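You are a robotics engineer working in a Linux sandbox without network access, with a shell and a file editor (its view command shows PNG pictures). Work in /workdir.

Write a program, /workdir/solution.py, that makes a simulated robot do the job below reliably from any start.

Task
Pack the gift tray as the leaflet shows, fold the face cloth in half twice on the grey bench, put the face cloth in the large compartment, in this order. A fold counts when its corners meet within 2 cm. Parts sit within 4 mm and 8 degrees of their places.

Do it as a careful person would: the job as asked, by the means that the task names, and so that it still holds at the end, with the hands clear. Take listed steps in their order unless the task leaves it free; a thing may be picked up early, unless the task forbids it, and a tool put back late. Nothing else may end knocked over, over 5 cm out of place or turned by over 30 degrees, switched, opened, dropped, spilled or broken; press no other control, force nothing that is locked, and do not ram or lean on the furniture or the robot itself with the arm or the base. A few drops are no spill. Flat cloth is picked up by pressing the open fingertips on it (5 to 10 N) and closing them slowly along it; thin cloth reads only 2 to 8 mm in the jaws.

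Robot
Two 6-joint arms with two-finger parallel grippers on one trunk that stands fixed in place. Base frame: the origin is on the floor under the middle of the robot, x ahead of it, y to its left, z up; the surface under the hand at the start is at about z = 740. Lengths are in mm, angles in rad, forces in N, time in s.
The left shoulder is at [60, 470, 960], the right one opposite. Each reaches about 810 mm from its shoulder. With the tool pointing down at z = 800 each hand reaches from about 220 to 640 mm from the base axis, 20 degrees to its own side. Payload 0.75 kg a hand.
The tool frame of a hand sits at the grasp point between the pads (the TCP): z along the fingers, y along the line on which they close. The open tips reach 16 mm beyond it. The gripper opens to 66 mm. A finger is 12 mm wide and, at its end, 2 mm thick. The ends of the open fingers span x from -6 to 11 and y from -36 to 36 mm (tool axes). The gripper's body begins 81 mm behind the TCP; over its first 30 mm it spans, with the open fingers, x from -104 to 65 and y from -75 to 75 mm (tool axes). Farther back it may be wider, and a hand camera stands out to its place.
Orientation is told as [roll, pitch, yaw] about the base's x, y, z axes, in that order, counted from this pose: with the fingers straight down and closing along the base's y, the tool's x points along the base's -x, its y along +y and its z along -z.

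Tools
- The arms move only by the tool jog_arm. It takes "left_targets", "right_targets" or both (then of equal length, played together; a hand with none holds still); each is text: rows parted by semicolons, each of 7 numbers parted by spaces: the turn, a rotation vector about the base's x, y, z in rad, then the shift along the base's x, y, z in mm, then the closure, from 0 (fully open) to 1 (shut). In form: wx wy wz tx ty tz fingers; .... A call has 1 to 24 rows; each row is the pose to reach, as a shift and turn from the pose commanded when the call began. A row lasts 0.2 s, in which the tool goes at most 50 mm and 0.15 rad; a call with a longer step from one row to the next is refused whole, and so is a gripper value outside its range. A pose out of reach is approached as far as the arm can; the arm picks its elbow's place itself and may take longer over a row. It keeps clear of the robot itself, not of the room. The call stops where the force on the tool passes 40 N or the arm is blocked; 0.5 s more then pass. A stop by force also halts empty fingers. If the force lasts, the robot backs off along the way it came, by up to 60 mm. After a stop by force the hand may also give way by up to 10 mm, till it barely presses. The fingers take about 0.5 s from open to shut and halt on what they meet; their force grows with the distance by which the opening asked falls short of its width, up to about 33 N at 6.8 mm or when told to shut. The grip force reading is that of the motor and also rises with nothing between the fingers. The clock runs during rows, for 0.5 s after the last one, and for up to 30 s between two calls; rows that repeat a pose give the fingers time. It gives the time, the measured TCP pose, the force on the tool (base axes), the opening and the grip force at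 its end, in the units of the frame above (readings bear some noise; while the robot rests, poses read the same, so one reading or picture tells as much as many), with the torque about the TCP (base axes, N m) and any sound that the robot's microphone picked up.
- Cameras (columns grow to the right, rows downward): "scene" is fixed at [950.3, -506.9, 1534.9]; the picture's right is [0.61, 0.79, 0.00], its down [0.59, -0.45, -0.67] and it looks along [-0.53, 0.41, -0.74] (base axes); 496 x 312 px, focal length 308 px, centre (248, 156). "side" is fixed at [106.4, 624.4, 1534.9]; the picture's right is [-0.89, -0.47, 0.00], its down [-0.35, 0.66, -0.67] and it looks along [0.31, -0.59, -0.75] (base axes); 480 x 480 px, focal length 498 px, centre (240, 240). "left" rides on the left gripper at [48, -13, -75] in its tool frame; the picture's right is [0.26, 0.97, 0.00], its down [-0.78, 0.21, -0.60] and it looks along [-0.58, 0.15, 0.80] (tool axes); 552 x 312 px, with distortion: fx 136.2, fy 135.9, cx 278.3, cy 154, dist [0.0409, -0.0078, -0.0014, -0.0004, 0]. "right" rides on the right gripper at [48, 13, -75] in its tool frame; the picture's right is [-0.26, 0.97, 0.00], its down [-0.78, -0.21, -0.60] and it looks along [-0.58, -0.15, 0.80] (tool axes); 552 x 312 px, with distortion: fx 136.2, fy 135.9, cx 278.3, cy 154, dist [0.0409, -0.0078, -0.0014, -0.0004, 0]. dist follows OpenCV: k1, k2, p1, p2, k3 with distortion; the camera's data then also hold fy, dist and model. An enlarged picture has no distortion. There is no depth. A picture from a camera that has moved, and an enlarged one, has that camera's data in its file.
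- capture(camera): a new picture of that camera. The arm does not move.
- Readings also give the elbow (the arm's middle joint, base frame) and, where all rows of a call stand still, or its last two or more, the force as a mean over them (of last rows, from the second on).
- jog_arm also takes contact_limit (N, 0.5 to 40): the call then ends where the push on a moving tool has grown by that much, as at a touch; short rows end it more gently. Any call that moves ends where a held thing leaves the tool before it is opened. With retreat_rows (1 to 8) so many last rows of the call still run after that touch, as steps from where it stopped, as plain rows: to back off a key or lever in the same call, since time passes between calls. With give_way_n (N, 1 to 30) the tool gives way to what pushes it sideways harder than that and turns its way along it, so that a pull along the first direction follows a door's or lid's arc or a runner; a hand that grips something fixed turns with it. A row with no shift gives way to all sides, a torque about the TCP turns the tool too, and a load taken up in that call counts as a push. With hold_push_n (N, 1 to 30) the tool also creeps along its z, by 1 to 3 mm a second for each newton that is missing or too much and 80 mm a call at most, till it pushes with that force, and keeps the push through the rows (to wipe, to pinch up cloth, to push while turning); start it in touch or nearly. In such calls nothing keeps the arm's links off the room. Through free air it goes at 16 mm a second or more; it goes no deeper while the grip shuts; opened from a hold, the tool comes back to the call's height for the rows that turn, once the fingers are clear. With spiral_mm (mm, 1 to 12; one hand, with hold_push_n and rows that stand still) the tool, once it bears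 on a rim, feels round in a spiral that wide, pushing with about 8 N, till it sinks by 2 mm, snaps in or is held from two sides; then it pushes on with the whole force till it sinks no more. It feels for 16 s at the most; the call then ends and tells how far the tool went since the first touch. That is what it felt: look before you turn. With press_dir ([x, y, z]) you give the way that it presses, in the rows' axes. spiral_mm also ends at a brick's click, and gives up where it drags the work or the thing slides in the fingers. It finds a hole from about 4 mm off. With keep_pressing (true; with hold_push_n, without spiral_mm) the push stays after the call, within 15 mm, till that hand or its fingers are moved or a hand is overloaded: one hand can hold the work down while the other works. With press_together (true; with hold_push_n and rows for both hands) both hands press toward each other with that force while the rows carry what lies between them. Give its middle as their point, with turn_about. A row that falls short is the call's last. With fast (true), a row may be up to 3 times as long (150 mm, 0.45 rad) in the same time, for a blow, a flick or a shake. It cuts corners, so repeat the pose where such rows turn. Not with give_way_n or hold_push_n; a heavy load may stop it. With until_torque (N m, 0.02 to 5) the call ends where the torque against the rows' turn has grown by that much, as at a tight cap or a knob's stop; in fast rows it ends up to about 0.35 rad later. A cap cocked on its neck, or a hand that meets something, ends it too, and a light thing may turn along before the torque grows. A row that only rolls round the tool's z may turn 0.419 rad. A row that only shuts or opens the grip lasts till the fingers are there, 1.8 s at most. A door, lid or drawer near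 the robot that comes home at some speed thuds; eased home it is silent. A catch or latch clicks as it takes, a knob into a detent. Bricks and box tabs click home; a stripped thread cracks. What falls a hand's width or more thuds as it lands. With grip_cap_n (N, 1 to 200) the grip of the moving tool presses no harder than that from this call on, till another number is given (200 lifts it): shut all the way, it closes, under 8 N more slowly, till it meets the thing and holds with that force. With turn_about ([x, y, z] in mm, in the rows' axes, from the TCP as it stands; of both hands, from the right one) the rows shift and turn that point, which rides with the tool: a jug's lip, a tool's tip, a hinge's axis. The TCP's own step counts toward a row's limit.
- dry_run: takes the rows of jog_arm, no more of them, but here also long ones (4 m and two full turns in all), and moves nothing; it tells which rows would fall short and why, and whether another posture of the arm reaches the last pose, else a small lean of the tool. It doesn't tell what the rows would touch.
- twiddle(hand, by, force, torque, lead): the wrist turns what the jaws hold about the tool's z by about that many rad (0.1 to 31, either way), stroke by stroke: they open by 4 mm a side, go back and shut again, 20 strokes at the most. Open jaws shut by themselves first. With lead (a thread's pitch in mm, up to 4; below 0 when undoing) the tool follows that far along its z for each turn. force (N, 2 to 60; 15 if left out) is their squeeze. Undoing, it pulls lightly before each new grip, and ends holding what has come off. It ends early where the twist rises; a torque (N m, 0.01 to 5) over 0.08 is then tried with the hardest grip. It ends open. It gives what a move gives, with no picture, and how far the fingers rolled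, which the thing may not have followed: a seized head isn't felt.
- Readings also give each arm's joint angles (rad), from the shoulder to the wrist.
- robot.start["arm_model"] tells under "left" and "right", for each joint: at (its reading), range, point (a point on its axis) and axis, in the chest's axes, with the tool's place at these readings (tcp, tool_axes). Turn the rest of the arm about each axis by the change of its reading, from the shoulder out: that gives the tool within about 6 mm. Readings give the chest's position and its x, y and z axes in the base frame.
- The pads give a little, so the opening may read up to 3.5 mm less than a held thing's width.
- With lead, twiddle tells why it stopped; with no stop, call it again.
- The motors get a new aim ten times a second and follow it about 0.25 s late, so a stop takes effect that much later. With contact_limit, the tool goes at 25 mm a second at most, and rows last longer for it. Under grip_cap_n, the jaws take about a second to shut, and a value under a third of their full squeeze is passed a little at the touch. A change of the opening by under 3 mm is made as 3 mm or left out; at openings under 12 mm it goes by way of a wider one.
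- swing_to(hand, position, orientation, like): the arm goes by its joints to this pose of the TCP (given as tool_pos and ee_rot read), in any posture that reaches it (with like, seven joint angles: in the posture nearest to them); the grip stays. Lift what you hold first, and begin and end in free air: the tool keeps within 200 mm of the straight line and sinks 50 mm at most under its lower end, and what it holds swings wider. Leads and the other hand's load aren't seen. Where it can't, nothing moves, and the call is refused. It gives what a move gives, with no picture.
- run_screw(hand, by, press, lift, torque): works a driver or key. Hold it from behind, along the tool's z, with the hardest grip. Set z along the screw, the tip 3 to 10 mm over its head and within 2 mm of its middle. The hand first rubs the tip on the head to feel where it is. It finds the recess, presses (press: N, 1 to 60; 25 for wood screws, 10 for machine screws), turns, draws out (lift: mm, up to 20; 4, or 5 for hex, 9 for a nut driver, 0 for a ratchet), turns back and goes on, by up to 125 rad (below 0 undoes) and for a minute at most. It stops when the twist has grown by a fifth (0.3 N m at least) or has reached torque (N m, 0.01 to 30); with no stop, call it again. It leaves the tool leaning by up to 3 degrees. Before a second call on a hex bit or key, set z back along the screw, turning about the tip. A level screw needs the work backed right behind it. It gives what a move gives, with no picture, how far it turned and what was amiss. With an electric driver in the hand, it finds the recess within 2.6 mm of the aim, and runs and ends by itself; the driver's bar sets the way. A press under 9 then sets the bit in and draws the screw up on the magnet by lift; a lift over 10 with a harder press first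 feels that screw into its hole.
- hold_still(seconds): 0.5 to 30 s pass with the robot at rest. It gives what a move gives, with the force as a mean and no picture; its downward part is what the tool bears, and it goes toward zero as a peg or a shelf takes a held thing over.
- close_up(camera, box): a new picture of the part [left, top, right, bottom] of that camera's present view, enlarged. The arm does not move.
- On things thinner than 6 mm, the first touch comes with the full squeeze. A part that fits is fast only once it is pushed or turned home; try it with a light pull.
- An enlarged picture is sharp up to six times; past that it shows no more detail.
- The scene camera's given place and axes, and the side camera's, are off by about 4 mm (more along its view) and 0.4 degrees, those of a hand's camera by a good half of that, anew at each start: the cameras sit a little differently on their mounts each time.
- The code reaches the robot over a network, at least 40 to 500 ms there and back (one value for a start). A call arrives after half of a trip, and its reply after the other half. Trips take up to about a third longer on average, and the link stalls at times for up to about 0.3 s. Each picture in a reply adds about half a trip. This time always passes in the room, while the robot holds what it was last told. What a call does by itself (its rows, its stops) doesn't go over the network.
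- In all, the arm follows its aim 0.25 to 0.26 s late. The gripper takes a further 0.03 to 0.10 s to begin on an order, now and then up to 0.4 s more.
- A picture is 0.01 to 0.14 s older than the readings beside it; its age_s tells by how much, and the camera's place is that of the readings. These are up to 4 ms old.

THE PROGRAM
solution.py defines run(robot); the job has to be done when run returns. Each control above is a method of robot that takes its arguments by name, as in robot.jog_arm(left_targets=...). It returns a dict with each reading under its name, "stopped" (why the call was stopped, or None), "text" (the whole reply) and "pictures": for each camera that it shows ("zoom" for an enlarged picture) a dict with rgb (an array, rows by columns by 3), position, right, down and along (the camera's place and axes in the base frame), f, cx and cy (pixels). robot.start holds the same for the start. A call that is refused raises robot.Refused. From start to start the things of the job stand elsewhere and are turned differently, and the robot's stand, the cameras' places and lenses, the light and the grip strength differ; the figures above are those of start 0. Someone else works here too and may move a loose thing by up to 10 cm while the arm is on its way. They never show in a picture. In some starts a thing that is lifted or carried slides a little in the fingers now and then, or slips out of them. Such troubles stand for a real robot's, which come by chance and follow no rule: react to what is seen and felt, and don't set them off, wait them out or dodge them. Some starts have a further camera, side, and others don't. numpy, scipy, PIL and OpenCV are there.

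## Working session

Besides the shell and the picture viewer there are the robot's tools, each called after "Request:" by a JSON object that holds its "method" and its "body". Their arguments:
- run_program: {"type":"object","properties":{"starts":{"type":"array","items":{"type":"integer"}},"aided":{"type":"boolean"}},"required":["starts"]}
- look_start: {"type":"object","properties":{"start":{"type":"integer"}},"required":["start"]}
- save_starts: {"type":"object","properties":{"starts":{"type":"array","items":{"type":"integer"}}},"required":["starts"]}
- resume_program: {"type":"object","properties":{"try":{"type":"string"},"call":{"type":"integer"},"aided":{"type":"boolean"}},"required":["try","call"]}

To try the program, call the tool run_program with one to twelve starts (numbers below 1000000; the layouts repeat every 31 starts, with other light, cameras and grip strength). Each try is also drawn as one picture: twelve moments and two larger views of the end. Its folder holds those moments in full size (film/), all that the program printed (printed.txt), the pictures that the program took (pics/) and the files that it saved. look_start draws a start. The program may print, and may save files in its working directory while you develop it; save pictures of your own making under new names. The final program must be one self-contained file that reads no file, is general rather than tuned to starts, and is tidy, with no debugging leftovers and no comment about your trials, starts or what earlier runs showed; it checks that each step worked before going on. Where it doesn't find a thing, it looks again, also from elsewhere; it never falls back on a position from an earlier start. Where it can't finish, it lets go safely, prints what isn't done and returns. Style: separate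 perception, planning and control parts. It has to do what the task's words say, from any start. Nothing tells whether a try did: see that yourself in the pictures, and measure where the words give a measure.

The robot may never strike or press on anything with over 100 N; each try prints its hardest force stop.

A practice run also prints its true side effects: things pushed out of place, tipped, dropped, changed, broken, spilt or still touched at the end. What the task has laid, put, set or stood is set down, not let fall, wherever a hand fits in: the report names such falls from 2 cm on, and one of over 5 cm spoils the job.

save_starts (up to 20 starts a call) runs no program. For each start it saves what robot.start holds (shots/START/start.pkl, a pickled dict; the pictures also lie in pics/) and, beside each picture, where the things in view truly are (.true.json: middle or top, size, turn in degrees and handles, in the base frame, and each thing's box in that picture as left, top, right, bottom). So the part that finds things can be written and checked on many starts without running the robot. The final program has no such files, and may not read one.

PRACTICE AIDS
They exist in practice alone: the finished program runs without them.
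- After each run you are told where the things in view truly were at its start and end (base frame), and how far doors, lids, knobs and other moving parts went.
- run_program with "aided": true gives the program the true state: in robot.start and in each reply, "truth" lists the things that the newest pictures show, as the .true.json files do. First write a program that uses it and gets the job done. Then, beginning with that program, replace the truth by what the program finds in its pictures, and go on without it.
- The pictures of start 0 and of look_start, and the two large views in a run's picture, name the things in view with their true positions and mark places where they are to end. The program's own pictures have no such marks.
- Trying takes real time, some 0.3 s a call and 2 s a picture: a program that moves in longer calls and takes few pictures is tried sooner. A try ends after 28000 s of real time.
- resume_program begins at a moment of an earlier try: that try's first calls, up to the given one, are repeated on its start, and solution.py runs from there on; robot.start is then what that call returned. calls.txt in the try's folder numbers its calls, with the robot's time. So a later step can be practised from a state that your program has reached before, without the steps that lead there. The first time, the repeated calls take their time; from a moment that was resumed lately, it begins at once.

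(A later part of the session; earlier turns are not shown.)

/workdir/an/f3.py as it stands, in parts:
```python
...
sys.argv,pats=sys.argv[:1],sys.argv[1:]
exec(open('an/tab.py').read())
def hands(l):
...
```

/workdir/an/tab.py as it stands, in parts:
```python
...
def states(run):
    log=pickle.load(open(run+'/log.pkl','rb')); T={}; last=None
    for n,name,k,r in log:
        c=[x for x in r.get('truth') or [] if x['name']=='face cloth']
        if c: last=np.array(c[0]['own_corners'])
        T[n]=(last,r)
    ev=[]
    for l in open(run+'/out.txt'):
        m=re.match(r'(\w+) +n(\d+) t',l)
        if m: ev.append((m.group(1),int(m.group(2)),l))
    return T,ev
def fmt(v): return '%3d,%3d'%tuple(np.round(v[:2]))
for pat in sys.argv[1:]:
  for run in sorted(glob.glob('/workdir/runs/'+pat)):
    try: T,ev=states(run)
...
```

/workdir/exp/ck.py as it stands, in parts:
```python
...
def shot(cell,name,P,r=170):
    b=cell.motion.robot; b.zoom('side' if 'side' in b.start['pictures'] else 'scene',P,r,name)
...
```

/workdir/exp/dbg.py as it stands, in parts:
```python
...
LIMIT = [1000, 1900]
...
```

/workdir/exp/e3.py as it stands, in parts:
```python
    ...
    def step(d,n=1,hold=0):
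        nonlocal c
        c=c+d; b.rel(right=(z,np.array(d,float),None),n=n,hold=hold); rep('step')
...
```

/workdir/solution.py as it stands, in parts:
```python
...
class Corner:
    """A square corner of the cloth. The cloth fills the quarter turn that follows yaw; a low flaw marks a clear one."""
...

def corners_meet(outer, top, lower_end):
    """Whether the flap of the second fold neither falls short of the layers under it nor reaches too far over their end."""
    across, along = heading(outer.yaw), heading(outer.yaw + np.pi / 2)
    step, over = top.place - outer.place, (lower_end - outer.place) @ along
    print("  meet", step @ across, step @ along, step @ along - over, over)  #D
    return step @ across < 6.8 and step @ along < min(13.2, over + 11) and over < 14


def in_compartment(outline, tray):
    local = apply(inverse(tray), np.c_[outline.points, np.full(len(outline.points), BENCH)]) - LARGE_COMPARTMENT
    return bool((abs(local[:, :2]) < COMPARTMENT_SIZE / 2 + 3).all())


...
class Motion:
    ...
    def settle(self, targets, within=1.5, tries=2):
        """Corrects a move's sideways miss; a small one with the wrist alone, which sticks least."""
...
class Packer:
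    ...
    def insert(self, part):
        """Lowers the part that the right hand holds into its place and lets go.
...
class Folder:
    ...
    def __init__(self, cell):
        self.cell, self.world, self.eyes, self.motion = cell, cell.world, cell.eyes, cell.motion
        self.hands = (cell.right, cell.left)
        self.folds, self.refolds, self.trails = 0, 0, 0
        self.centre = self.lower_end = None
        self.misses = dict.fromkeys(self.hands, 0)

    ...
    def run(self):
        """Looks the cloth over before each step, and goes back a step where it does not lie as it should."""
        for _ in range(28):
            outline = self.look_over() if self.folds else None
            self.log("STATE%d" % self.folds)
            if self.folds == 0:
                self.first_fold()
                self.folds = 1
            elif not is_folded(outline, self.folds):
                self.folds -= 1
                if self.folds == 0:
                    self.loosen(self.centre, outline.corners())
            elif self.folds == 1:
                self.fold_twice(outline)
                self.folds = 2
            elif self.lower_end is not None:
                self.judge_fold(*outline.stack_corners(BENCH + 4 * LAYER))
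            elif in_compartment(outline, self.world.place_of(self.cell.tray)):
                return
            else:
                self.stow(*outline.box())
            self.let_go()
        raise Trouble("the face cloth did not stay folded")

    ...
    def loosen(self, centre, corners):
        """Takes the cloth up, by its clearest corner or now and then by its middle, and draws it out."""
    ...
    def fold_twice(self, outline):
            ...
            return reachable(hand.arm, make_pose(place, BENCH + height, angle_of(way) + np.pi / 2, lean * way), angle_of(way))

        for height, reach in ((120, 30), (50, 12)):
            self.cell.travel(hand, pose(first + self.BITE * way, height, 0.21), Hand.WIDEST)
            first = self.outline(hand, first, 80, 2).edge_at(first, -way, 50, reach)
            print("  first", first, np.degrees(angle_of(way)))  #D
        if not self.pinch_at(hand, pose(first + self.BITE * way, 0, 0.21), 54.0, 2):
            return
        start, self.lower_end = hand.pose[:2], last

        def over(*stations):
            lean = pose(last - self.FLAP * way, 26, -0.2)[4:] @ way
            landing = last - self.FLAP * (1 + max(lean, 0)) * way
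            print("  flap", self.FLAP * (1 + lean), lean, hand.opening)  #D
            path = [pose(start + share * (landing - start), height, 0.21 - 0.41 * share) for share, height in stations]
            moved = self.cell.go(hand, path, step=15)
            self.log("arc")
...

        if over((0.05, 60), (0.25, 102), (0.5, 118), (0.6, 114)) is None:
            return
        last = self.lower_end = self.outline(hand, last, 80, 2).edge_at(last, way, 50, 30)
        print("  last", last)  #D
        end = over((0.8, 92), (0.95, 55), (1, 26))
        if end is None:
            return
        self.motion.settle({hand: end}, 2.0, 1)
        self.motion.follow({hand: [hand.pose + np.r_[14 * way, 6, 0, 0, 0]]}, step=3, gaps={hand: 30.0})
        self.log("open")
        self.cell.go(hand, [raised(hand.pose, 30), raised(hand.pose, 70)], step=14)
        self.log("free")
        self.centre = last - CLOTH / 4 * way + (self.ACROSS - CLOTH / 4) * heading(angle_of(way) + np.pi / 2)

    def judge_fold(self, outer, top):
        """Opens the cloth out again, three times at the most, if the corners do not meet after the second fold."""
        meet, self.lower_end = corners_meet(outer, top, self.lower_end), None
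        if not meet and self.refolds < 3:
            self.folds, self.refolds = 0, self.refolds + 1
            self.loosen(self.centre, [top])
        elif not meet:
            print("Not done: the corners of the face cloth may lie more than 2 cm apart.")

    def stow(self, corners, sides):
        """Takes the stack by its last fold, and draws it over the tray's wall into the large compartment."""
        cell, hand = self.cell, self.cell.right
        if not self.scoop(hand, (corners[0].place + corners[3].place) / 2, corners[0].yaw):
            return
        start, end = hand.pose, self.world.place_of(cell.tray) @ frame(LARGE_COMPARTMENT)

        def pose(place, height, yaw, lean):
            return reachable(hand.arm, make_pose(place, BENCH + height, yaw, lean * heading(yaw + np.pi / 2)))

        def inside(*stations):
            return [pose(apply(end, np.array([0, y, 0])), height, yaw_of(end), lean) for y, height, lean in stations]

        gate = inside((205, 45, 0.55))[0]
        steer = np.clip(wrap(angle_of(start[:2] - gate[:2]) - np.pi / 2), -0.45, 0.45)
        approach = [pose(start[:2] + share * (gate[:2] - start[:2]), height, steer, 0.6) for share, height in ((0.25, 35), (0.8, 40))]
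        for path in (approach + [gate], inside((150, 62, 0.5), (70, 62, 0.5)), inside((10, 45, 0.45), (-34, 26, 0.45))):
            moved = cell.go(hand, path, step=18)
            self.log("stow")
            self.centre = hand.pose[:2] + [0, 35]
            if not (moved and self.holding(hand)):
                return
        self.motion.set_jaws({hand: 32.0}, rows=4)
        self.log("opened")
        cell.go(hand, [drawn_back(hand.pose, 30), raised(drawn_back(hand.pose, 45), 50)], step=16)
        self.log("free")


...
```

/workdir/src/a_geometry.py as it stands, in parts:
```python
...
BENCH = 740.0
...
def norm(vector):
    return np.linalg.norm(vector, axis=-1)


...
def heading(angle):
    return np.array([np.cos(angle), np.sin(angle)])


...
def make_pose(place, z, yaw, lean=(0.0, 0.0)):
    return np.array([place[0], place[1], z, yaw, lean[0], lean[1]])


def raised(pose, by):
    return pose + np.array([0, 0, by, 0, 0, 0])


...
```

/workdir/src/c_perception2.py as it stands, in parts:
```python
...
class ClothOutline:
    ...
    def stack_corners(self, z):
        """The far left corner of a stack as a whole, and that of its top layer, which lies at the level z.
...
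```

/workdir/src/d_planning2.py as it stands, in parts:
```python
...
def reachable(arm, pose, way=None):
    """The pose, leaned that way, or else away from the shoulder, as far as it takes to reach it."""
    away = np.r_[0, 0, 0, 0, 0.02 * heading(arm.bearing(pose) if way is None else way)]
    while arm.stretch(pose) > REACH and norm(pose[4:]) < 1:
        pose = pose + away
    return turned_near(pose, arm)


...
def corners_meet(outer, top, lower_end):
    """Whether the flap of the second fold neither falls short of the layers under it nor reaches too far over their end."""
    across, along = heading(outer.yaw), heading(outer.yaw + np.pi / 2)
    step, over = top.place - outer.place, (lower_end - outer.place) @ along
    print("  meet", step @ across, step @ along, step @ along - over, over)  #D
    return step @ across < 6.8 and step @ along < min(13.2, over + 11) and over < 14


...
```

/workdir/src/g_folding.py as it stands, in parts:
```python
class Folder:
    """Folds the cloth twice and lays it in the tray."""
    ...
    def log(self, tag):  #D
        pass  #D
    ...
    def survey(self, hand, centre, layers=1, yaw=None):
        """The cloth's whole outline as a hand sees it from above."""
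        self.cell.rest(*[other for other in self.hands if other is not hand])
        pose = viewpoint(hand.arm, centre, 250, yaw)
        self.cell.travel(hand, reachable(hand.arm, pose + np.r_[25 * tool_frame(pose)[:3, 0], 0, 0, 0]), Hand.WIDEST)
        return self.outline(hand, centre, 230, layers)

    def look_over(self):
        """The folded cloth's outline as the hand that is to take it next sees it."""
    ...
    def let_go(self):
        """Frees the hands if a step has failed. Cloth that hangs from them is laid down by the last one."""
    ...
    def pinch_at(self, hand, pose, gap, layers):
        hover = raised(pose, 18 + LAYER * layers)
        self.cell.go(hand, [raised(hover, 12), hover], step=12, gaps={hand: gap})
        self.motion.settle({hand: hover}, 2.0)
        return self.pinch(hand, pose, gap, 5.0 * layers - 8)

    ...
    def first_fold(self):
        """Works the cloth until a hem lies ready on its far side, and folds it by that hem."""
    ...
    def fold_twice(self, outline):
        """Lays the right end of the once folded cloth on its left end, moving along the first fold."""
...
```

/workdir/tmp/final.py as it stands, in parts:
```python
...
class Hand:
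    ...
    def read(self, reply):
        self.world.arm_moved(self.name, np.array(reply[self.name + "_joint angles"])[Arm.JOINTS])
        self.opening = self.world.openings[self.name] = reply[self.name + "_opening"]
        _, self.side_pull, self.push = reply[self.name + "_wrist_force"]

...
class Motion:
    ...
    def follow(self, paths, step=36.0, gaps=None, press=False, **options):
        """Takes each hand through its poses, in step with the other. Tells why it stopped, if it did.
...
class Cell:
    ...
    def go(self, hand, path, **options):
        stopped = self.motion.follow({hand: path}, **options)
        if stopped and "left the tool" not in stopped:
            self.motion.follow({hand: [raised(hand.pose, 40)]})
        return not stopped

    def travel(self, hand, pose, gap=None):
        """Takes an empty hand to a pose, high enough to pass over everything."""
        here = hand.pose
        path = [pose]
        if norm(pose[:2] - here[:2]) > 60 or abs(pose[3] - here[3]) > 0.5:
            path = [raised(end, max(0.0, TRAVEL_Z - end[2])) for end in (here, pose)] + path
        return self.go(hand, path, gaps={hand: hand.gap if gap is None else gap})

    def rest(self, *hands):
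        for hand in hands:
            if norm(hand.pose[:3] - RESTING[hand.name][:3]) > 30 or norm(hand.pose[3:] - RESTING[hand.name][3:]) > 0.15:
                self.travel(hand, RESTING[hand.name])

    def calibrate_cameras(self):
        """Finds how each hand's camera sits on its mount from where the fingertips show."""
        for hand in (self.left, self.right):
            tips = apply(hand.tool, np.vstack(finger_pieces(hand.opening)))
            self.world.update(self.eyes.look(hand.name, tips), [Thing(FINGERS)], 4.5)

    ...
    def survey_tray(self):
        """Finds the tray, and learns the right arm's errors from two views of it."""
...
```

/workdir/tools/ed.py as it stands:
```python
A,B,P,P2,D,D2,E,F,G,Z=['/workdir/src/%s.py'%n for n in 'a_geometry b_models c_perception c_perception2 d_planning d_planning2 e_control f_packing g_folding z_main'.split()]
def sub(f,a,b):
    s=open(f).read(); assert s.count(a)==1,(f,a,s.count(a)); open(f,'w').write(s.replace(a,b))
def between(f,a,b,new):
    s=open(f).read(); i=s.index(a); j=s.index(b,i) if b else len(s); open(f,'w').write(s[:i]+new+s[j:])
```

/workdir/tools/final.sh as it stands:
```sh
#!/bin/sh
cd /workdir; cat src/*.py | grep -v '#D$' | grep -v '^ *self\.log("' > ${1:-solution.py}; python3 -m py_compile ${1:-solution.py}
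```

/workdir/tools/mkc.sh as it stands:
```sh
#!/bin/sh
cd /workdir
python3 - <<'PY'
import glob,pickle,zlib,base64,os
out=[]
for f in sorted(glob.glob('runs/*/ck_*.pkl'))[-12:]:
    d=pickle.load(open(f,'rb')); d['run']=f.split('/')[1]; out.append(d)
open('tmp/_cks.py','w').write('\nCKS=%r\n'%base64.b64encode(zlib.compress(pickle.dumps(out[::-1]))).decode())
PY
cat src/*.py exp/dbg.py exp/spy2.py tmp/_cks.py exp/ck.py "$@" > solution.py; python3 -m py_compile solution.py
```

```bash
cd /workdir && cat > exp/g9.py <<'P'
LIMIT[:]=[330,1150]
def tug(self,top,shift,variant):
    cell=self.cell; hand=cell.left
    if variant==0: place,outward,gap=top.at(20,20),top.yaw+1.25*np.pi,30.
    else: place,outward,gap=top.at(32,22),top.yaw+1.5*np.pi,40.
    pose=reachable(hand.arm,make_pose(place,BENCH,outward-np.pi/2))
    cell.rest(cell.right); cell.travel(hand,raised(pose,70),gap)
    if self.pinch_at(hand,pose,gap,4):
        here=hand.pose
        def at(share,height): return np.r_[here[:2]+share*shift,BENCH+height,here[3:]]
        cell.go(hand,[at(0,40),at(1,44),at(1,28)],step=10); self.log('tugged')
    self.motion.follow({hand:[hand.pose+np.r_[12*heading(outward),6,0,0,0]]},step=3,gaps={hand:28.})
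    cell.go(hand,[raised(hand.pose,30),raised(hand.pose,70)],step=14); self.log('free')
@staged
def run(cell,stage):
    f=Folder(cell); L,R=cell.left,cell.right; f.FLAP=38.
    variant=int(cell.motion.robot.start['pictures']['scene']['position'][0]*10)%2; print('VARIANT',variant)
    try:
        cell.calibrate_cameras(); cell.survey_tray(); f.first_fold(); f.folds=1
        o=f.look_over(); f.log('STATE1'); f.fold_twice(o); f.folds=2; f.let_go()
        for k in range(4):
            o=f.survey(R,f.centre,4,0.); f.centre=o.points.mean(axis=0); f.log('STATE2'); shot(cell,'STATE2',np.r_[f.centre,755],130)
            outer,top=o.stack_corners(BENCH+24); corners_meet(outer,top,f.lower_end)
            if k==3: break
            across,along=heading(outer.yaw),heading(outer.yaw+np.pi/2); step=top.place-outer.place
            sx=step@across; sy=(top.place-f.lower_end)@along+3 if k==0 else step@along-3
            shift=-across*sx-along*sy; v=(variant+(k==2))%2; print('SHIFT',v,shift.round(1))
            tug(f,top,shift,v)
        print('ALL DONE')
    except Trouble as t: print('TROUBLE',t)
    f.log('END')
P
tools/mkc.sh exp/g9.py; python3 -c "print([682+l for l in (28,15,2,11,26,6,7,3,0,4,20,27)])"
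```

```text
[710, 697, 684, 693, 708, 688, 689, 685, 682, 686, 702, 709]
```

Request:
{"method": "run_program", "body": {"starts": [710,697,684,693,708,688,689,685,682,686,702,709], "aided": true}}

```text
start 710: the program ran to its end; ended at 276 s after 159 calls; force stops 0; side effects: none; picture: runs/069_start710/film.png
truly, at the start (base frame, mm): soap dish middle [350.0, 416.0, 749.0], turned -36.0 degrees; slatted rack middle [595.0, 252.0, 751.0], turned 94.0 degrees; guest soap middle [621.0, 146.0, 751.0], turned 174.0 degrees; tea light middle [572.0, 433.0, 752.0], turned 105.0 degrees; tea light middle [495.0, 340.0, 752.0], turned -143.0 degrees; face cloth middle [459.0, -34.0, 762.0], its own corners [[485.0, 39.0, 745.0], [405.0, -25.0, 743.0], [437.0, -174.0, 743.0], [555.0, 20.0, 744.0]], 33% lying open; grey bench top [682.0, -52.0, 740.0], turned -90.0 degrees; large compartment top [527.0, -352.0, 744.0], turned -90.0 degrees; gift tray middle [477.0, -352.0, 754.0], turned -90.0 degrees
truly, at the end (base frame, mm): soap dish middle [350.0, 416.0, 749.0], turned -36.0 degrees; slatted rack middle [595.0, 252.0, 751.0], turned 94.0 degrees; guest soap middle [621.0, 146.0, 751.0], turned 174.0 degrees; tea light middle [572.0, 433.0, 752.0], turned 105.0 degrees; tea light middle [495.0, 340.0, 752.0], turned -143.0 degrees; face cloth middle [428.0, 10.0, 753.0], its own corners [[495.0, 72.0, 743.0], [491.0, 54.0, 761.0], [493.0, 73.0, 755.0], [490.0, 79.0, 750.0]], 27% lying open; grey bench top [682.0, -52.0, 740.0], turned -90.0 degrees; large compartment top [527.0, -352.0, 744.0], turned -90.0 degrees; gift tray middle [477.0, -352.0, 754.0], turned -90.0 degrees

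start 697: the program ran to its end; ended at 213 s after 140 calls; force stops 0; side effects: none; picture: runs/069_start697/film.png
truly, at the start (base frame, mm): soap dish middle [567.0, 146.0, 749.0], turned -96.0 degrees; slatted rack middle [327.0, 319.0, 751.0], turned -70.0 degrees; guest soap middle [325.0, 197.0, 751.0], turned -11.0 degrees; tea light middle [464.0, 209.0, 752.0], turned 17.0 degrees; tea light middle [520.0, 443.0, 752.0], turned 109.0 degrees; face cloth middle [430.0, -28.0, 762.0], its own corners [[435.0, 53.0, 749.0], [376.0, -32.0, 743.0], [452.0, -169.0, 743.0], [499.0, 48.0, 745.0]], 33% lying open; grey bench top [632.0, -52.0, 740.0], turned -90.0 degrees; large compartment top [477.0, -352.0, 744.0], turned -90.0 degrees; gift tray middle [427.0, -352.0, 754.0], turned -90.0 degrees
truly, at the end (base frame, mm): soap dish middle [567.0, 146.0, 749.0], turned -96.0 degrees; slatted rack middle [327.0, 319.0, 751.0], turned -70.0 degrees; guest soap middle [325.0, 197.0, 751.0], turned -11.0 degrees; tea light middle [464.0, 209.0, 752.0], turned 17.0 degrees; tea light middle [520.0, 443.0, 752.0], turned 109.0 degrees; face cloth middle [353.0, 46.0, 753.0], its own corners [[421.0, 95.0, 743.0], [402.0, 95.0, 759.0], [420.0, 112.0, 749.0], [415.0, 105.0, 746.0]], 27% lying open; grey bench top [632.0, -52.0, 740.0], turned -90.0 degrees; large compartment top [477.0, -352.0, 744.0], turned -90.0 degrees; gift tray middle [427.0, -352.0, 754.0], turned -90.0 degrees

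start 684: the program ran to its end; ended at 241 s after 157 calls; force stops 0; side effects: none; picture: runs/069_start684/film.png
truly, at the start (base frame, mm): soap dish middle [332.0, 244.0, 749.0], turned 38.0 degrees; slatted rack middle [315.0, 426.0, 751.0], turned 102.0 degrees; guest soap middle [497.0, 172.0, 751.0], turned -167.0 degrees; tea light middle [480.0, 304.0, 752.0], turned 33.0 degrees; tea light middle [517.0, 377.0, 752.0], turned 45.0 degrees; face cloth middle [439.0, -68.0, 761.0], its own corners [[454.0, 7.0, 746.0], [382.0, -65.0, 743.0], [433.0, -209.0, 743.0], [532.0, -2.0, 744.0]], 34% lying open; grey bench top [632.0, -52.0, 740.0], turned -90.0 degrees; large compartment top [477.0, -352.0, 744.0], turned -90.0 degrees; gift tray middle [427.0, -352.0, 754.0], turned -90.0 degrees
truly, at the end (base frame, mm): soap dish middle [332.0, 244.0, 749.0], turned 38.0 degrees; slatted rack middle [315.0, 426.0, 751.0], turned 102.0 degrees; guest soap middle [497.0, 172.0, 751.0], turned -167.0 degrees; tea light middle [480.0, 304.0, 752.0], turned 33.0 degrees; tea light middle [517.0, 377.0, 752.0], turned 45.0 degrees; face cloth middle [393.0, 13.0, 754.0], its own corners [[467.0, 54.0, 744.0], [461.0, 47.0, 762.0], [475.0, 54.0, 747.0], [447.0, 49.0, 748.0]], 26% lying open; grey bench top [632.0, -52.0, 740.0], turned -90.0 degrees; large compartment top [477.0, -352.0, 744.0], turned -90.0 degrees; gift tray middle [427.0, -352.0, 754.0], turned -90.0 degrees

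start 693: the program ran to its end; ended at 324 s after 175 calls; force stops 0; side effects: none; picture: runs/069_start693/film.png
truly, at the start (base frame, mm): soap dish middle [661.0, 160.0, 749.0], turned 180.0 degrees; slatted rack middle [433.0, 351.0, 751.0], turned -54.0 degrees; guest soap middle [534.0, 427.0, 751.0], turned 79.0 degrees; tea light middle [524.0, 232.0, 752.0], turned 161.0 degrees; tea light middle [543.0, 168.0, 752.0], turned -166.0 degrees; face cloth middle [566.0, -45.0, 762.0], its own corners [[570.0, 34.0, 743.0], [516.0, -53.0, 743.0], [584.0, -185.0, 743.0], [647.0, 34.0, 745.0]], 33% lying open; grey bench top [682.0, -52.0, 740.0], turned -90.0 degrees; large compartment top [527.0, -352.0, 744.0], turned -90.0 degrees; gift tray middle [477.0, -352.0, 754.0], turned -90.0 degrees
truly, at the end (base frame, mm): soap dish middle [661.0, 160.0, 749.0], turned 180.0 degrees; slatted rack middle [433.0, 351.0, 751.0], turned -54.0 degrees; guest soap middle [534.0, 427.0, 751.0], turned 79.0 degrees; tea light middle [524.0, 232.0, 752.0], turned 161.0 degrees; tea light middle [543.0, 168.0, 752.0], turned -166.0 degrees; face cloth middle [391.0, 31.0, 753.0], its own corners [[446.0, 104.0, 743.0], [451.0, 98.0, 765.0], [445.0, 102.0, 758.0], [448.0, 105.0, 753.0]], 26% lying open; grey bench top [682.0, -52.0, 740.0], turned -90.0 degrees; large compartment top [527.0, -352.0, 744.0], turned -90.0 degrees; gift tray middle [477.0, -352.0, 754.0], turned -90.0 degrees

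start 708: the program ran to its end; ended at 352 s after 210 calls; force stops 1, the hardest at 40 N; side effects: none; picture: runs/069_start708/film.png
truly, at the start (base frame, mm): soap dish middle [535.0, 165.0, 749.0], turned 137.0 degrees; slatted rack middle [426.0, 453.0, 751.0], turned 89.0 degrees; guest soap middle [383.0, 191.0, 751.0], turned 51.0 degrees; tea light middle [456.0, 271.0, 752.0], turned -164.0 degrees; tea light middle [420.0, 341.0, 752.0], turned 137.0 degrees; face cloth middle [546.0, -63.0, 760.0], its own corners [[571.0, 9.0, 745.0], [491.0, -48.0, 743.0], [515.0, -203.0, 743.0], [636.0, -7.0, 743.0]], 34% lying open; grey bench top [632.0, -52.0, 740.0], turned -90.0 degrees; large compartment top [477.0, -352.0, 744.0], turned -90.0 degrees
truly, at the end (base frame, mm): soap dish middle [537.0, 166.0, 749.0], turned 137.0 degrees; slatted rack middle [426.0, 453.0, 751.0], turned 89.0 degrees; guest soap middle [381.0, 194.0, 751.0], turned 48.0 degrees; tea light middle [456.0, 271.0, 752.0], turned -164.0 degrees; tea light middle [420.0, 341.0, 752.0], turned 137.0 degrees; face cloth middle [368.0, 52.0, 753.0], its own corners [[435.0, 114.0, 744.0], [441.0, 107.0, 759.0], [442.0, 107.0, 753.0], [424.0, 123.0, 754.0]], 27% lying open; grey bench top [632.0, -52.0, 740.0], turned -90.0 degrees; large compartment top [477.0, -352.0, 744.0], turned -90.0 degrees; gift tray middle [427.0, -352.0, 754.0], turned -90.0 degrees

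start 688: the program ran to its end; ended at 262 s after 170 calls; force stops 0; side effects: none; picture: runs/069_start688/film.png
truly, at the start (base frame, mm): soap dish middle [443.0, 152.0, 749.0], turned -110.0 degrees; slatted rack middle [340.0, 263.0, 751.0], turned -92.0 degrees; guest soap middle [519.0, 275.0, 751.0], turned -11.0 degrees; tea light middle [498.0, 359.0, 752.0], turned 132.0 degrees; tea light middle [503.0, 432.0, 752.0], turned 67.0 degrees; face cloth middle [460.0, -46.0, 762.0], its own corners [[503.0, 3.0, 743.0], [407.0, -23.0, 743.0], [407.0, -186.0, 743.0], [539.0, -3.0, 743.0]], 33% lying open; grey bench top [682.0, -52.0, 740.0], turned -90.0 degrees; large compartment top [527.0, -352.0, 744.0], turned -90.0 degrees; gift tray middle [477.0, -352.0, 754.0], turned -90.0 degrees
truly, at the end (base frame, mm): soap dish middle [443.0, 153.0, 749.0], turned -110.0 degrees; slatted rack middle [340.0, 263.0, 751.0], turned -92.0 degrees; guest soap middle [519.0, 275.0, 751.0], turned -11.0 degrees; tea light middle [498.0, 359.0, 752.0], turned 132.0 degrees; tea light middle [503.0, 432.0, 752.0], turned 67.0 degrees; face cloth middle [422.0, 23.0, 753.0], its own corners [[498.0, 63.0, 743.0], [472.0, 77.0, 759.0], [493.0, 83.0, 751.0], [492.0, 77.0, 746.0]], 27% lying open; grey bench top [682.0, -52.0, 740.0], turned -90.0 degrees; large compartment top [527.0, -352.0, 744.0], turned -90.0 degrees; gift tray middle [477.0, -352.0, 754.0], turned -90.0 degrees

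start 689: the program ran to its end; ended at 216 s after 140 calls; force stops 0; side effects: none; picture: runs/069_start689/film.png
truly, at the start (base frame, mm): soap dish middle [301.0, 182.0, 749.0], turned -129.0 degrees; slatted rack middle [510.0, 252.0, 751.0], turned -116.0 degrees; guest soap middle [309.0, 349.0, 751.0], turned 35.0 degrees; tea light middle [376.0, 482.0, 752.0], turned 18.0 degrees; tea light middle [411.0, 281.0, 752.0], turned -50.0 degrees; face cloth middle [445.0, 32.0, 761.0], its own corners [[448.0, 115.0, 746.0], [391.0, 28.0, 743.0], [464.0, -109.0, 743.0], [519.0, 110.0, 745.0]], 34% lying open; grey bench top [632.0, -2.0, 740.0], turned -90.0 degrees; large compartment top [477.0, -302.0, 744.0], turned -90.0 degrees; gift tray middle [427.0, -302.0, 754.0], turned -90.0 degrees
truly, at the end (base frame, mm): soap dish middle [301.0, 182.0, 749.0], turned -129.0 degrees; slatted rack middle [510.0, 252.0, 751.0], turned -116.0 degrees; guest soap middle [309.0, 349.0, 751.0], turned 35.0 degrees; tea light middle [376.0, 482.0, 752.0], turned 18.0 degrees; tea light middle [411.0, 281.0, 752.0], turned -50.0 degrees; face cloth middle [390.0, 90.0, 752.0], its own corners [[461.0, 141.0, 744.0], [434.0, 134.0, 759.0], [452.0, 154.0, 754.0], [459.0, 154.0, 749.0]], 26% lying open; grey bench top [632.0, -2.0, 740.0], turned -90.0 degrees; large compartment top [477.0, -302.0, 744.0], turned -90.0 degrees; gift tray middle [427.0, -302.0, 754.0], turned -90.0 degrees

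start 685: the program ran to its end; ended at 243 s after 154 calls; force stops 0; side effects: none; picture: runs/069_start685/film.png
truly, at the start (base frame, mm): soap dish middle [610.0, 412.0, 749.0], turned 108.0 degrees; slatted rack middle [307.0, 568.0, 751.0], turned 120.0 degrees; guest soap middle [357.0, 379.0, 751.0], turned 60.0 degrees; tea light middle [526.0, 274.0, 752.0], turned 15.0 degrees; tea light middle [358.0, 228.0, 752.0], turned -143.0 degrees; face cloth middle [471.0, 20.0, 760.0], its own corners [[496.0, 93.0, 747.0], [416.0, 32.0, 743.0], [442.0, -121.0, 743.0], [564.0, 77.0, 745.0]], 34% lying open; grey bench top [632.0, 48.0, 740.0], turned -90.0 degrees; large compartment top [477.0, -252.0, 744.0], turned -90.0 degrees; gift tray middle [427.0, -252.0, 754.0], turned -90.0 degrees
truly, at the end (base frame, mm): soap dish middle [610.0, 412.0, 749.0], turned 108.0 degrees; slatted rack middle [307.0, 568.0, 751.0], turned 120.0 degrees; guest soap middle [357.0, 379.0, 751.0], turned 60.0 degrees; tea light middle [526.0, 274.0, 752.0], turned 15.0 degrees; tea light middle [358.0, 228.0, 752.0], turned -143.0 degrees; face cloth middle [363.0, 128.0, 753.0], its own corners [[439.0, 175.0, 743.0], [428.0, 165.0, 760.0], [438.0, 180.0, 755.0], [436.0, 186.0, 751.0]], 26% lying open; grey bench top [632.0, 48.0, 740.0], turned -90.0 degrees; large compartment top [477.0, -252.0, 744.0], turned -90.0 degrees; gift tray middle [427.0, -252.0, 754.0], turned -90.0 degrees

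start 682: the program ran to its end; ended at 274 s after 162 calls; force stops 0; side effects: none; picture: runs/069_start682/film.png
truly, at the start (base frame, mm): soap dish middle [383.0, 130.0, 749.0], turned 165.0 degrees; slatted rack middle [374.0, 367.0, 751.0], turned 26.0 degrees; guest soap middle [593.0, 173.0, 751.0], turned 94.0 degrees; tea light middle [515.0, 264.0, 752.0], turned -93.0 degrees; tea light middle [345.0, 278.0, 752.0], turned 81.0 degrees; face cloth middle [447.0, -53.0, 761.0], its own corners [[482.0, 15.0, 743.0], [397.0, -35.0, 743.0], [407.0, -193.0, 743.0], [554.0, -18.0, 744.0]], 35% lying open; grey bench top [682.0, -52.0, 740.0], turned -90.0 degrees; large compartment top [527.0, -352.0, 744.0], turned -90.0 degrees; gift tray middle [477.0, -352.0, 754.0], turned -90.0 degrees
truly, at the end (base frame, mm): soap dish middle [369.0, 164.0, 749.0], turned -173.0 degrees; slatted rack middle [374.0, 367.0, 751.0], turned 26.0 degrees; guest soap middle [593.0, 173.0, 751.0], turned 94.0 degrees; tea light middle [515.0, 264.0, 752.0], turned -93.0 degrees; tea light middle [345.0, 278.0, 752.0], turned 81.0 degrees; face cloth middle [452.0, 58.0, 753.0], its own corners [[521.0, 113.0, 743.0], [508.0, 128.0, 764.0], [510.0, 125.0, 755.0], [511.0, 127.0, 750.0]], 24% lying open; grey bench top [682.0, -52.0, 740.0], turned -90.0 degrees; large compartment top [527.0, -352.0, 744.0], turned -90.0 degrees; gift tray middle [477.0, -352.0, 754.0], turned -90.0 degrees

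start 686: the program ran to its end; ended at 345 s after 186 calls; force stops 0; side effects: face cloth is still touched; picture: runs/069_start686/film.png
truly, at the start (base frame, mm): soap dish middle [391.0, 277.0, 749.0], turned -69.0 degrees; slatted rack middle [366.0, 428.0, 751.0], turned 73.0 degrees; guest soap middle [474.0, 166.0, 751.0], turned -1.0 degrees; tea light middle [379.0, 128.0, 752.0], turned -151.0 degrees; tea light middle [475.0, 435.0, 752.0], turned -123.0 degrees; face cloth middle [416.0, -56.0, 762.0], its own corners [[454.0, 12.0, 744.0], [368.0, -36.0, 743.0], [374.0, -193.0, 743.0], [519.0, -22.0, 744.0]], 33% lying open; grey bench top [632.0, -52.0, 740.0], turned -90.0 degrees; large compartment top [477.0, -352.0, 744.0], turned -90.0 degrees; gift tray middle [427.0, -352.0, 754.0], turned -90.0 degrees; gift leaflet middle [737.0, 68.0, 873.0], turned -73.0 degrees
truly, at the end (base frame, mm): soap dish middle [391.0, 277.0, 749.0], turned -69.0 degrees; slatted rack middle [366.0, 428.0, 751.0], turned 73.0 degrees; guest soap middle [493.0, 193.0, 751.0], turned -30.0 degrees; tea light middle [373.0, 173.0, 752.0], turned 164.0 degrees; tea light middle [475.0, 435.0, 752.0], turned -123.0 degrees; face cloth middle [387.0, 92.0, 756.0], its own corners [[363.0, 137.0, 743.0], [256.0, 51.0, 745.0], [425.0, -59.0, 762.0], [532.0, 154.0, 743.0]], 52% lying open; grey bench top [632.0, -52.0, 740.0], turned -90.0 degrees; large compartment top [477.0, -352.0, 744.0], turned -90.0 degrees; gift leaflet middle [737.0, 68.0, 873.0], turned -73.0 degrees; gift tray middle [427.0, -352.0, 754.0], turned -90.0 degrees

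start 702: the program ran to its end; ended at 238 s after 154 calls; force stops 0; side effects: none; picture: runs/069_start702/film.png
truly, at the start (base frame, mm): soap dish middle [435.0, 368.0, 749.0], turned -65.0 degrees; slatted rack middle [316.0, 386.0, 751.0], turned 32.0 degrees; guest soap middle [438.0, 120.0, 751.0], turned -105.0 degrees; tea light middle [308.0, 168.0, 752.0], turned 154.0 degrees; tea light middle [447.0, 236.0, 752.0], turned 174.0 degrees; face cloth middle [401.0, -76.0, 761.0], its own corners [[419.0, -2.0, 747.0], [347.0, -74.0, 743.0], [394.0, -218.0, 743.0], [488.0, -11.0, 745.0]], 33% lying open; grey bench top [632.0, -102.0, 740.0], turned -90.0 degrees; large compartment top [477.0, -402.0, 744.0], turned -90.0 degrees; gift tray middle [427.0, -402.0, 754.0], turned -90.0 degrees; gift leaflet middle [749.0, -124.0, 873.0], turned -73.0 degrees
truly, at the end (base frame, mm): soap dish middle [435.0, 368.0, 749.0], turned -65.0 degrees; slatted rack middle [316.0, 386.0, 751.0], turned 32.0 degrees; guest soap middle [441.0, 126.0, 751.0], turned -109.0 degrees; tea light middle [308.0, 168.0, 752.0], turned 154.0 degrees; tea light middle [447.0, 236.0, 752.0], turned 174.0 degrees; face cloth middle [351.0, 46.0, 753.0], its own corners [[414.0, 92.0, 743.0], [418.0, 96.0, 754.0], [413.0, 98.0, 746.0], [408.0, 97.0, 744.0]], 27% lying open; grey bench top [632.0, -102.0, 740.0], turned -90.0 degrees; large compartment top [477.0, -402.0, 744.0], turned -90.0 degrees

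start 709: the program ran to its end; ended at 304 s after 159 calls; force stops 0; side effects: none; picture: runs/069_start709/film.png
truly, at the start (base frame, mm): soap dish middle [413.0, 120.0, 749.0], turned 68.0 degrees; slatted rack middle [420.0, 351.0, 751.0], turned 131.0 degrees; guest soap middle [547.0, 195.0, 751.0], turned -79.0 degrees; tea light middle [348.0, 221.0, 752.0], turned 133.0 degrees; tea light middle [649.0, 284.0, 752.0], turned -42.0 degrees; face cloth middle [559.0, -83.0, 762.0], its own corners [[569.0, -1.0, 746.0], [509.0, -86.0, 743.0], [570.0, -223.0, 743.0], [649.0, -17.0, 744.0]], 33% lying open; grey bench top [682.0, -102.0, 740.0], turned -90.0 degrees; large compartment top [527.0, -402.0, 744.0], turned -90.0 degrees; gift tray middle [477.0, -402.0, 754.0], turned -90.0 degrees
truly, at the end (base frame, mm): soap dish middle [397.0, 152.0, 749.0], turned 48.0 degrees; slatted rack middle [420.0, 351.0, 751.0], turned 131.0 degrees; guest soap middle [547.0, 195.0, 751.0], turned -79.0 degrees; tea light middle [348.0, 221.0, 752.0], turned 133.0 degrees; tea light middle [649.0, 284.0, 752.0], turned -42.0 degrees; face cloth middle [416.0, 48.0, 753.0], its own corners [[456.0, 129.0, 743.0], [456.0, 117.0, 778.0], [451.0, 131.0, 755.0], [461.0, 125.0, 750.0]], 25% lying open; grey bench top [682.0, -102.0, 740.0], turned -90.0 degrees; large compartment top [527.0, -402.0, 744.0], turned -90.0 degrees
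```

```bash
cd /workdir; cat > an/tug.py <<'P'
import sys,glob,re,numpy as np
sys.argv,pats=sys.argv[:1],sys.argv[1:]
exec(open('an/tab.py').read())
for pat in pats:
  for run in sorted(glob.glob('/workdir/runs/'+pat)):
    try: T,ev=states(run)
    except Exception: continue
    tags=[e[0] for e in ev]
    if 'STATE2' not in tags: continue
    s1=max(k for k in range(tags.index('STATE2')) if tags[k]=='STATE1')
    C=T[ev[s1][1]][0]
    L=np.argsort(C[:,1]); r=L[:2][np.argsort(C[L[:2],2])]; l=L[2:][np.argsort(C[L[2:],2])]; a,d,b,c=l[0],l[1],r[0],r[1]
    print(run[-12:]); prev=None; extra=''
    for l in open(run+'/out.txt').read().split('STATE1')[-1].split('\n'):
        m=re.match(r'(STATE2|END) +n(\d+)',l)
        if m:
            E=T[int(m[2])][0]; R=E-E[a]
            print('    %-52s d %s c %s b %s S%2.0f'%(extra,fmt(R[d]),fmt(R[c]),fmt(R[b]),np.linalg.norm(E[:,None,:2]-E[:,:2],axis=2).max()),'' if prev is None else '| da %s dd %s dc %s db %s'%(fmt(E[a]-prev[a]),*[fmt(R[k]-(prev-prev[a])[k]) for k in (d,c,b)]),end=''); prev=E; extra=''
            if m[1]=='END': print()
        elif l.startswith('  meet'): print('  meet',*['%.0f'%float(x) for x in l.split()[1:]])
        elif l.startswith('SHIFT'): extra=l
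        elif l.startswith('pinched') and extra: extra+=' o'+re.findall(r'l \[.*?\] o([\d.]+)',l)[0]
        elif l.startswith('tugged'): extra+=' o'+re.findall(r'l \[.*?\] o([\d.]+)',l)[0]
P
python3 an/tug.py '069*' | grep -v "^  *d .*da   0,  0 dd   0,  0 dc   0,  0 db   0,  0$"
```

```text
069_start682
                                                         d  -9,  8 c -14,  6 b -18,  3 S18   meet 7 3 8 -5
    SHIFT 0 [ 6.6 11.3] o4.3 o4.3                        d  -8,  8 c -12,  7 b  -9,  6 S14 | da   5,  1 dd   1,  0 dc   2,  1 db   9,  3  meet -0 16 15 0
    SHIFT 0 [-0.  12.5] o7.0 o4.3                        d -10,  9 c -14,  7 b -17,  8 S19 | da  12, 10 dd  -2,  1 dc  -2,  0 db  -8,  2  meet 25 32 23 9
    SHIFT 1 [23.8 29.5] o10.5 o9.0                       d -10, 14 c -11, 12 b -13, 15 S20 | da  26, 31 dd   0,  5 dc   3,  5 db   4,  7  meet 3 1 -40 41
069_start684
                                                         d -10, 11 c  10, -4 b   8, -1 S25   meet 0 3 4 -1
    SHIFT 0 [1.1 6.7] o4.4 o4.4                          d  -9, 12 c  11, -3 b   9,  3 S25 | da   6,  2 dd   1,  1 dc   1,  1 db   1,  4  meet 0 0 -7 7
    SHIFT 0 [-0.5 -3. ] o5.1 o4.8                        d  -9, 11 c  11, -1 b -10,-16 S27 | da  13, -3 dd   0, -1 dc   0,  2 db -19,-19  meet 18 0 -4 4
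    SHIFT 1 [16.5 -7.9] o11.2 o9.9                       d -20, -5 c   8,  0 b  -6, -7 S28 | da  27, -3 dd -11,-16 dc  -3,  1 db   4,  9  meet 16 16 -0 16
069_start685
                                                         d  -8, 10 c  -6,  2 b -15, -1 S15   meet 5 5 12 -7
    SHIFT 0 [ 5.4 15.2] o4.6 o4.3                        d  -5, 11 c  -3,  3 b  -7,  7 S12 | da   5,  1 dd   3,  1 dc   3,  1 db   8,  8  meet 0 0 1 -1
    SHIFT 0 [-0.3 -3. ] o4.3 o4.1                        d  -5, 12 c  -2,  4 b -20,-11 S27 | da   8,  1 dd   0,  1 dc   1,  1 db -13,-18  meet 0 3 1 2
    SHIFT 1 [0. 0.] o4.1 o4.1                            d  -3, 11 c  -1,  5 b -11,-10 S22 | da   9,  2 dd   2, -1 dc   1,  1 db   9,  1  meet 0 17 6 10
069_start688
                                                         d  -2,  7 c  -3,  6 b -14,  2 S14   meet 10 4 6 -1
    SHIFT 1 [10.6  8.6] o10.6 o7.9                       d  -6, 17 c  -6, 17 b -15, 19 S24 | da  15,  7 dd  -4, 10 dc  -3, 11 db  -1, 17  meet 0 0 -26 26
    SHIFT 1 [-0.3 -3. ] o8.2 o7.6                        d  -7, 14 c  -3, 18 b  -9, 19 S21 | da   5, 14 dd  -1, -3 dc   3,  1 db   6,  0  meet 0 0 -34 34
    SHIFT 0 [-0.1 -3. ] o4.0 o3.6                        d  -6, 14 c  -5, 20 b -26, 14 S30 | da   8, -5 dd   1,  0 dc  -2,  2 db -17, -5  meet 0 20 -16 35
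069_start689
                                                         d  -5,  9 c -10,  4 b -21, -3 S21   meet 10 7 12 -5
    SHIFT 1 [ 9.6 15.2] o10.6 o9.1                       d  -5, 14 c -11, 10 b -20,  7 S21 | da  19, 13 dd   0,  5 dc  -1,  6 db   1, 10  meet 8 3 -6 8
    SHIFT 1 [ 7.5 -0.2] o11.0 o10.1                      d  -2, 13 c -10, 11 b -18,  7 S19 | da  12,  9 dd   3, -1 dc   1,  1 db   2,  0  meet 6 3 -13 16
    SHIFT 0 [6.5 0.3] o6.2 o4.2                          d  -2, 13 c  -9, 13 b -27, -7 S32 | da  12, -3 dd   0,  0 dc   1,  2 db  -9,-14  meet 0 0 -21 21
069_start693
                                                         d   1, -2 c  -2, -1 b  -6,-11 S13   meet -0 10 12 -3
    SHIFT 1 [-1.5 15.1] o4.7 o4.0                        d   2, -1 c  -3,  0 b   6,-13 S16 | da  -1,  4 dd   1,  1 dc  -1,  1 db  12, -2  meet 0 12 13 -0
    SHIFT 1 [-1.2  9.4] o7.4 o4.3                        d   2, -1 c  -2, -2 b   9,-15 S17 | da   7,  0 dd   0,  0 dc   1, -2 db   3, -2  meet 0 30 30 -0
    SHIFT 0 [-2.5 26.9] o4.7 o4.7                        d   2,  1 c  -1, -2 b   5, -6 S 8 | da   7,  3 dd   0,  2 dc   1,  0 db  -4,  9  meet 0 3 5 -2
069_start697
                                                         d  -7,  8 c  -3,  2 b  -8, -3 S11   meet -0 6 8 -1
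    SHIFT 1 [ 0.6 10.5] o9.0 o8.1                        d  -3,  7 c  -1, 13 b  -3, 12 S13 | da   1,  5 dd   4, -1 dc   2, 11 db   5, 15  meet 0 0 -10 10
    SHIFT 1 [-0.1 -3. ] o8.1 o7.3                        d  -8,  8 c  -1, 17 b  -4, 14 S17 | da   4, 11 dd  -5,  1 dc   0,  4 db  -1,  2  meet 0 3 -20 23
    SHIFT 0 [0. 0.] o4.5 o4.2                            d  -6, 10 c  -1, 17 b -19,  0 S25 | da   8,  0 dd   2,  2 dc   0,  0 db -15,-14  meet 0 0 -28 28
069_start702
                                                         d  -7,  9 c   2, -1 b  -7, -3 S13   meet 4 8 10 -2
    SHIFT 1 [ 5.1 12.3] o8.9 o7.2                        d  -5,  8 c  11, 10 b   4, 10 S16 | da   5,  4 dd   2, -1 dc   9, 11 db  11, 13  meet -0 3 -14 17
    SHIFT 1 [0.1 0.5] o9.6 o9.1                          d  -4,  1 c   8, 18 b   5, 17 S21 | da   7,  3 dd   1, -7 dc  -3,  8 db   1,  7  meet 0 1 -26 27
    SHIFT 0 [-0.2 -2. ] o4.3 o4.3                        d  -6,  5 c  -1,  6 b   4,  4 S10 | da  -2,  4 dd  -2,  4 dc  -9,-12 db  -1,-13  meet -0 1 -28 30
069_start708
                                                         d -13,  7 c   3,-16 b  -5,-23 S31   meet 3 26 26 0
    SHIFT 0 [ 3.3 29.4] o4.1 o4.1                        d  -9,  8 c   3,-14 b  -3, -4 S25 | da   8,  0 dd   4,  1 dc   0,  2 db   2, 19  meet -0 3 3 0
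    SHIFT 0 [0.  0.5] o4.8 o4.8                          d -10,  9 c   5,-15 b   0, -5 S28 | da  12,  8 dd  -1,  1 dc   2, -1 db   3, -1  meet -0 6 -6 12
    SHIFT 1 [0.1 3. ] o5.3 o4.8                          d -11,  9 c   7, -7 b   6, -7 S24 | da   4, 18 dd  -1,  0 dc   2,  8 db   6, -2  meet -0 8 -16 24
069_start709
                                                         d  -4,  0 c  -6, -1 b  -5,-14 S15   meet 0 13 15 -3
    SHIFT 1 [-0.  18.5] o12.0 o11.2                      d  -6,  8 c  -9, 10 b  -3, -2 S13 | da  -3, 17 dd  -2,  8 dc  -3, 11 db   2, 12  meet 0 11 -5 16
    SHIFT 1 [-0.8  7.5] o12.2 o11.4                      d  -2, -9 c  -4, -6 b   2,-14 S14 | da  -3, 26 dd   4,-17 dc   5,-16 db   5,-12  meet -0 9 -14 22
    SHIFT 0 [-1.   5.4] o6.2 o4.7                        d   5, -4 c  -5,  2 b   0,-12 S15 | da  -4, 10 dd   7,  5 dc  -1,  8 db  -2,  2  meet 0 7 -21 28
069_start710
                                                         d  -5,  7 c  -2, -3 b  -6,-10 S17   meet 3 11 16 -6
    SHIFT 0 [ 4.4 19. ] o4.0 o3.9                        d  -3,  9 c  -2, -1 b   2,  0 S10 | da   5,  2 dd   2,  2 dc   0,  2 db   8, 10  meet 0 2 4 -1
    SHIFT 0 [-0.  -0.5] o7.3 o6.2                        d  -5,  7 c  -1, -1 b  -5,-13 S20 | da   5,  4 dd  -2, -2 dc   1,  0 db  -7,-13  meet 0 4 3 1
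    SHIFT 1 [0.1 1. ] o6.0 o4.5                          d  -5,  7 c  -2,  1 b  -4,-18 S25 | da   4,  7 dd   0,  0 dc  -1,  2 db   1, -5  meet 21 31 27 4
```

```bash
cd /workdir && PYTHONPATH=tools python3 - <<'P'
from ed import *
s=open(D2).read(); i=s.index('def corners_meet'); j=s.index('def in_compartment')
s=s[:i]+'''def flap_misfit(outer, top, lower_end):
    """How far the second fold's top layer falls short across and along that fold's way, and how far the flap overhangs."""
    across, along = heading(outer.yaw), heading(outer.yaw + np.pi / 2)
    step, over = top.place - outer.place, (lower_end - outer.place) @ along
    print("  meet", step @ across, step @ along, step @ along - over, over)  #D
    return step @ across, step @ along + (2.5 - over) / 2, over


def tug_shift(top, across, along):
    """The shift of a pinch that makes up for these shortfalls; long enough to draw out what the pinch gathers."""
    lengths = np.array([across + 1, max(along + 7, 0)])
    lengths += max(0.0, 18 - lengths.sum()) / 2
    return top.place - top.at(*lengths)


'''+s[j:]
open(D2,'w').write(s)
s=open(G).read(); i=s.index('    def judge_fold'); j=s.index('    def stow(')
s=s[:i]+'''    def open_forward(self, hand, way):
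        """Opens so that the rear fingertip stays in its place and the held end unrolls ahead of it."""
        self.motion.follow({hand: [hand.pose + np.r_[14 * way, 6, 0, 0, 0]]}, step=3, gaps={hand: 30.0})
        self.log("open")
        self.cell.go(hand, [raised(hand.pose, 30), raised(hand.pose, 70)], step=14)
        self.log("free")

    def square_up(self, outer, top):
        """Checks that the corners meet after the second fold. Draws a short top layer into place, or else folds anew."""
        across, along, over = flap_misfit(outer, top, self.lower_end)
        spoilt = along > 23.5 or (over > 16.5 and not self.tugs)
        if across < 6.8 and along < 9 + 2 * self.tugs and not spoilt:
            self.lower_end = None
        elif self.tugs < 2 and not spoilt:
            self.tugs += 1
            self.tug(top, tug_shift(top, across, along))
        elif self.refolds < 2:
            self.folds, self.refolds = 0, self.refolds + 1
            self.loosen(self.centre, [top])
        else:
            self.lower_end = None
            print("Not done: the corners of the face cloth may lie more than 2 cm apart.")

    def tug(self, top, shift):
        """Pinches the top layer alone by its corner, and moves it by a shift."""
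        cell, hand, outward = self.cell, self.cell.left, top.yaw - 0.75 * np.pi
        pose = reachable(hand.arm, make_pose(top.at(20, 20), BENCH, outward - np.pi / 2))
        cell.rest(cell.right)
        cell.travel(hand, raised(pose, 70), 30.0)
        if self.pinch_at(hand, pose, 30.0, 4):
            here = hand.pose
            cell.go(hand, [np.r_[here[:2] + share * shift, BENCH + height, here[3:]]
                           for share, height in ((0, 40), (1, 44), (1, 28))], step=10)
            self.log("tugged")
        self.open_forward(hand, heading(outward))

'''+s[j:]
open(G,'w').write(s)
sub(G,'self.judge_fold(','self.square_up(')
sub(G,'''        self.motion.settle({hand: end}, 2.0, 1)
        self.motion.follow({hand: [hand.pose + np.r_[14 * way, 6, 0, 0, 0]]}, step=3, gaps={hand: 30.0})
        self.log("open")
        self.cell.go(hand, [raised(hand.pose, 30), raised(hand.pose, 70)], step=14)
        self.log("free")
''','''        self.motion.settle({hand: end}, 2.0, 1)
        self.open_forward(hand, way)
''')
sub(G,'self.folds, self.refolds, self.trails = 0, 0, 0','self.folds = self.refolds = self.tugs = self.trails = 0')
sub(G,'start, self.lower_end = hand.pose[:2], last','start, self.lower_end, self.tugs = hand.pose[:2], last, 0')
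P
tools/final.sh && cp solution.py tmp/final_070.py && grep -n "#D\|self.log\b\|print(" solution.py; awk 'length>130' solution.py | head; python3 - <<'P'
import sys; sys.path.insert(0,'/workdir')
import solution as S, numpy as np
t=S.Corner(np.array([400.,50.]),np.pi)
print(S.tug_shift(t,10,-3),S.tug_shift(t,0,12),S.flap_misfit(S.Corner(np.array([405.,60.]),np.pi),t,np.array([350.,62.])))
print([1054+l for l in (0,2,5,8,9,12,13,16,17,21,23,29)])
P
sed -n '/    def run(self):\n        """Looks the cloth/,+5p' solution.py; grep -n "Looks the cloth over" -A24 solution.py
```

```text
269:        self.log = np.log(self.rgb + 12)
270:        tint, level = np.ptp(self.log - cast, axis=2), self.log.mean(axis=2)
272:        self.white = np.median(self.log[grey], axis=0) if grey.mean() > 0.03 else 5.0 + cast
289:        log = cv2.GaussianBlur(self.log, (0, 0), 0.7) - self.white
2180:            print("Not done: the corners of the face cloth may lie more than 2 cm apart.")
2232:        print("Not done: %s (%s)." % ("; ".join(name for name, _ in steps), trouble))
    for x, y, yaw in itertools.product(front + np.arange(0, 200, 12), np.arange(-168, 169, 14), np.radians([90, 110, 70, 130, 50])):
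        approach = [pose(start[:2] + share * (gate[:2] - start[:2]), height, steer, 0.6) for share, height in ((0.25, 35), (0.8, 40))]
1817:        """Looks the cloth over before each step, and goes back a step where it does not lie as it should."""
1818-        for _ in range(28):
1819-            outline = self.look_over() if self.folds else None
1820-            if self.folds == 0:
1821-                self.first_fold()
1822-                self.folds = 1
1823-            elif not is_folded(outline, self.folds):
1824-                self.folds -= 1
1825-                if self.folds == 0:
1826-                    self.loosen(self.centre, outline.corners())
1827-            elif self.folds == 1:
1828-                self.fold_twice(outline)
1829-                self.folds = 2
1830-            elif self.lower_end is not None:
1831-                self.square_up(*outline.stack_corners(BENCH + 4 * LAYER))
1832-            elif in_compartment(outline, self.world.place_of(self.cell.tray)):
1833-                return
1834-            else:
1835-                self.stow(*outline.box())
1836-            self.let_go()
1837-        raise Trouble("the face cloth did not stay folded")
1838-
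1839-    @property
1840-    def site(self):
1841-        """Where the middle of the once folded cloth's open edge is to lie."""
Traceback (most recent call last):
  File "<stdin>", line 4, in <module>
  File "/workdir/solution.py", line 1168, in tug_shift
    lengths += max(0.0, 18 - lengths.sum()) / 2
numpy._core._exceptions._UFuncOutputCastingError: Cannot cast ufunc 'add' output from dtype('float64') to dtype('int64') with casting rule 'same_kind'
```

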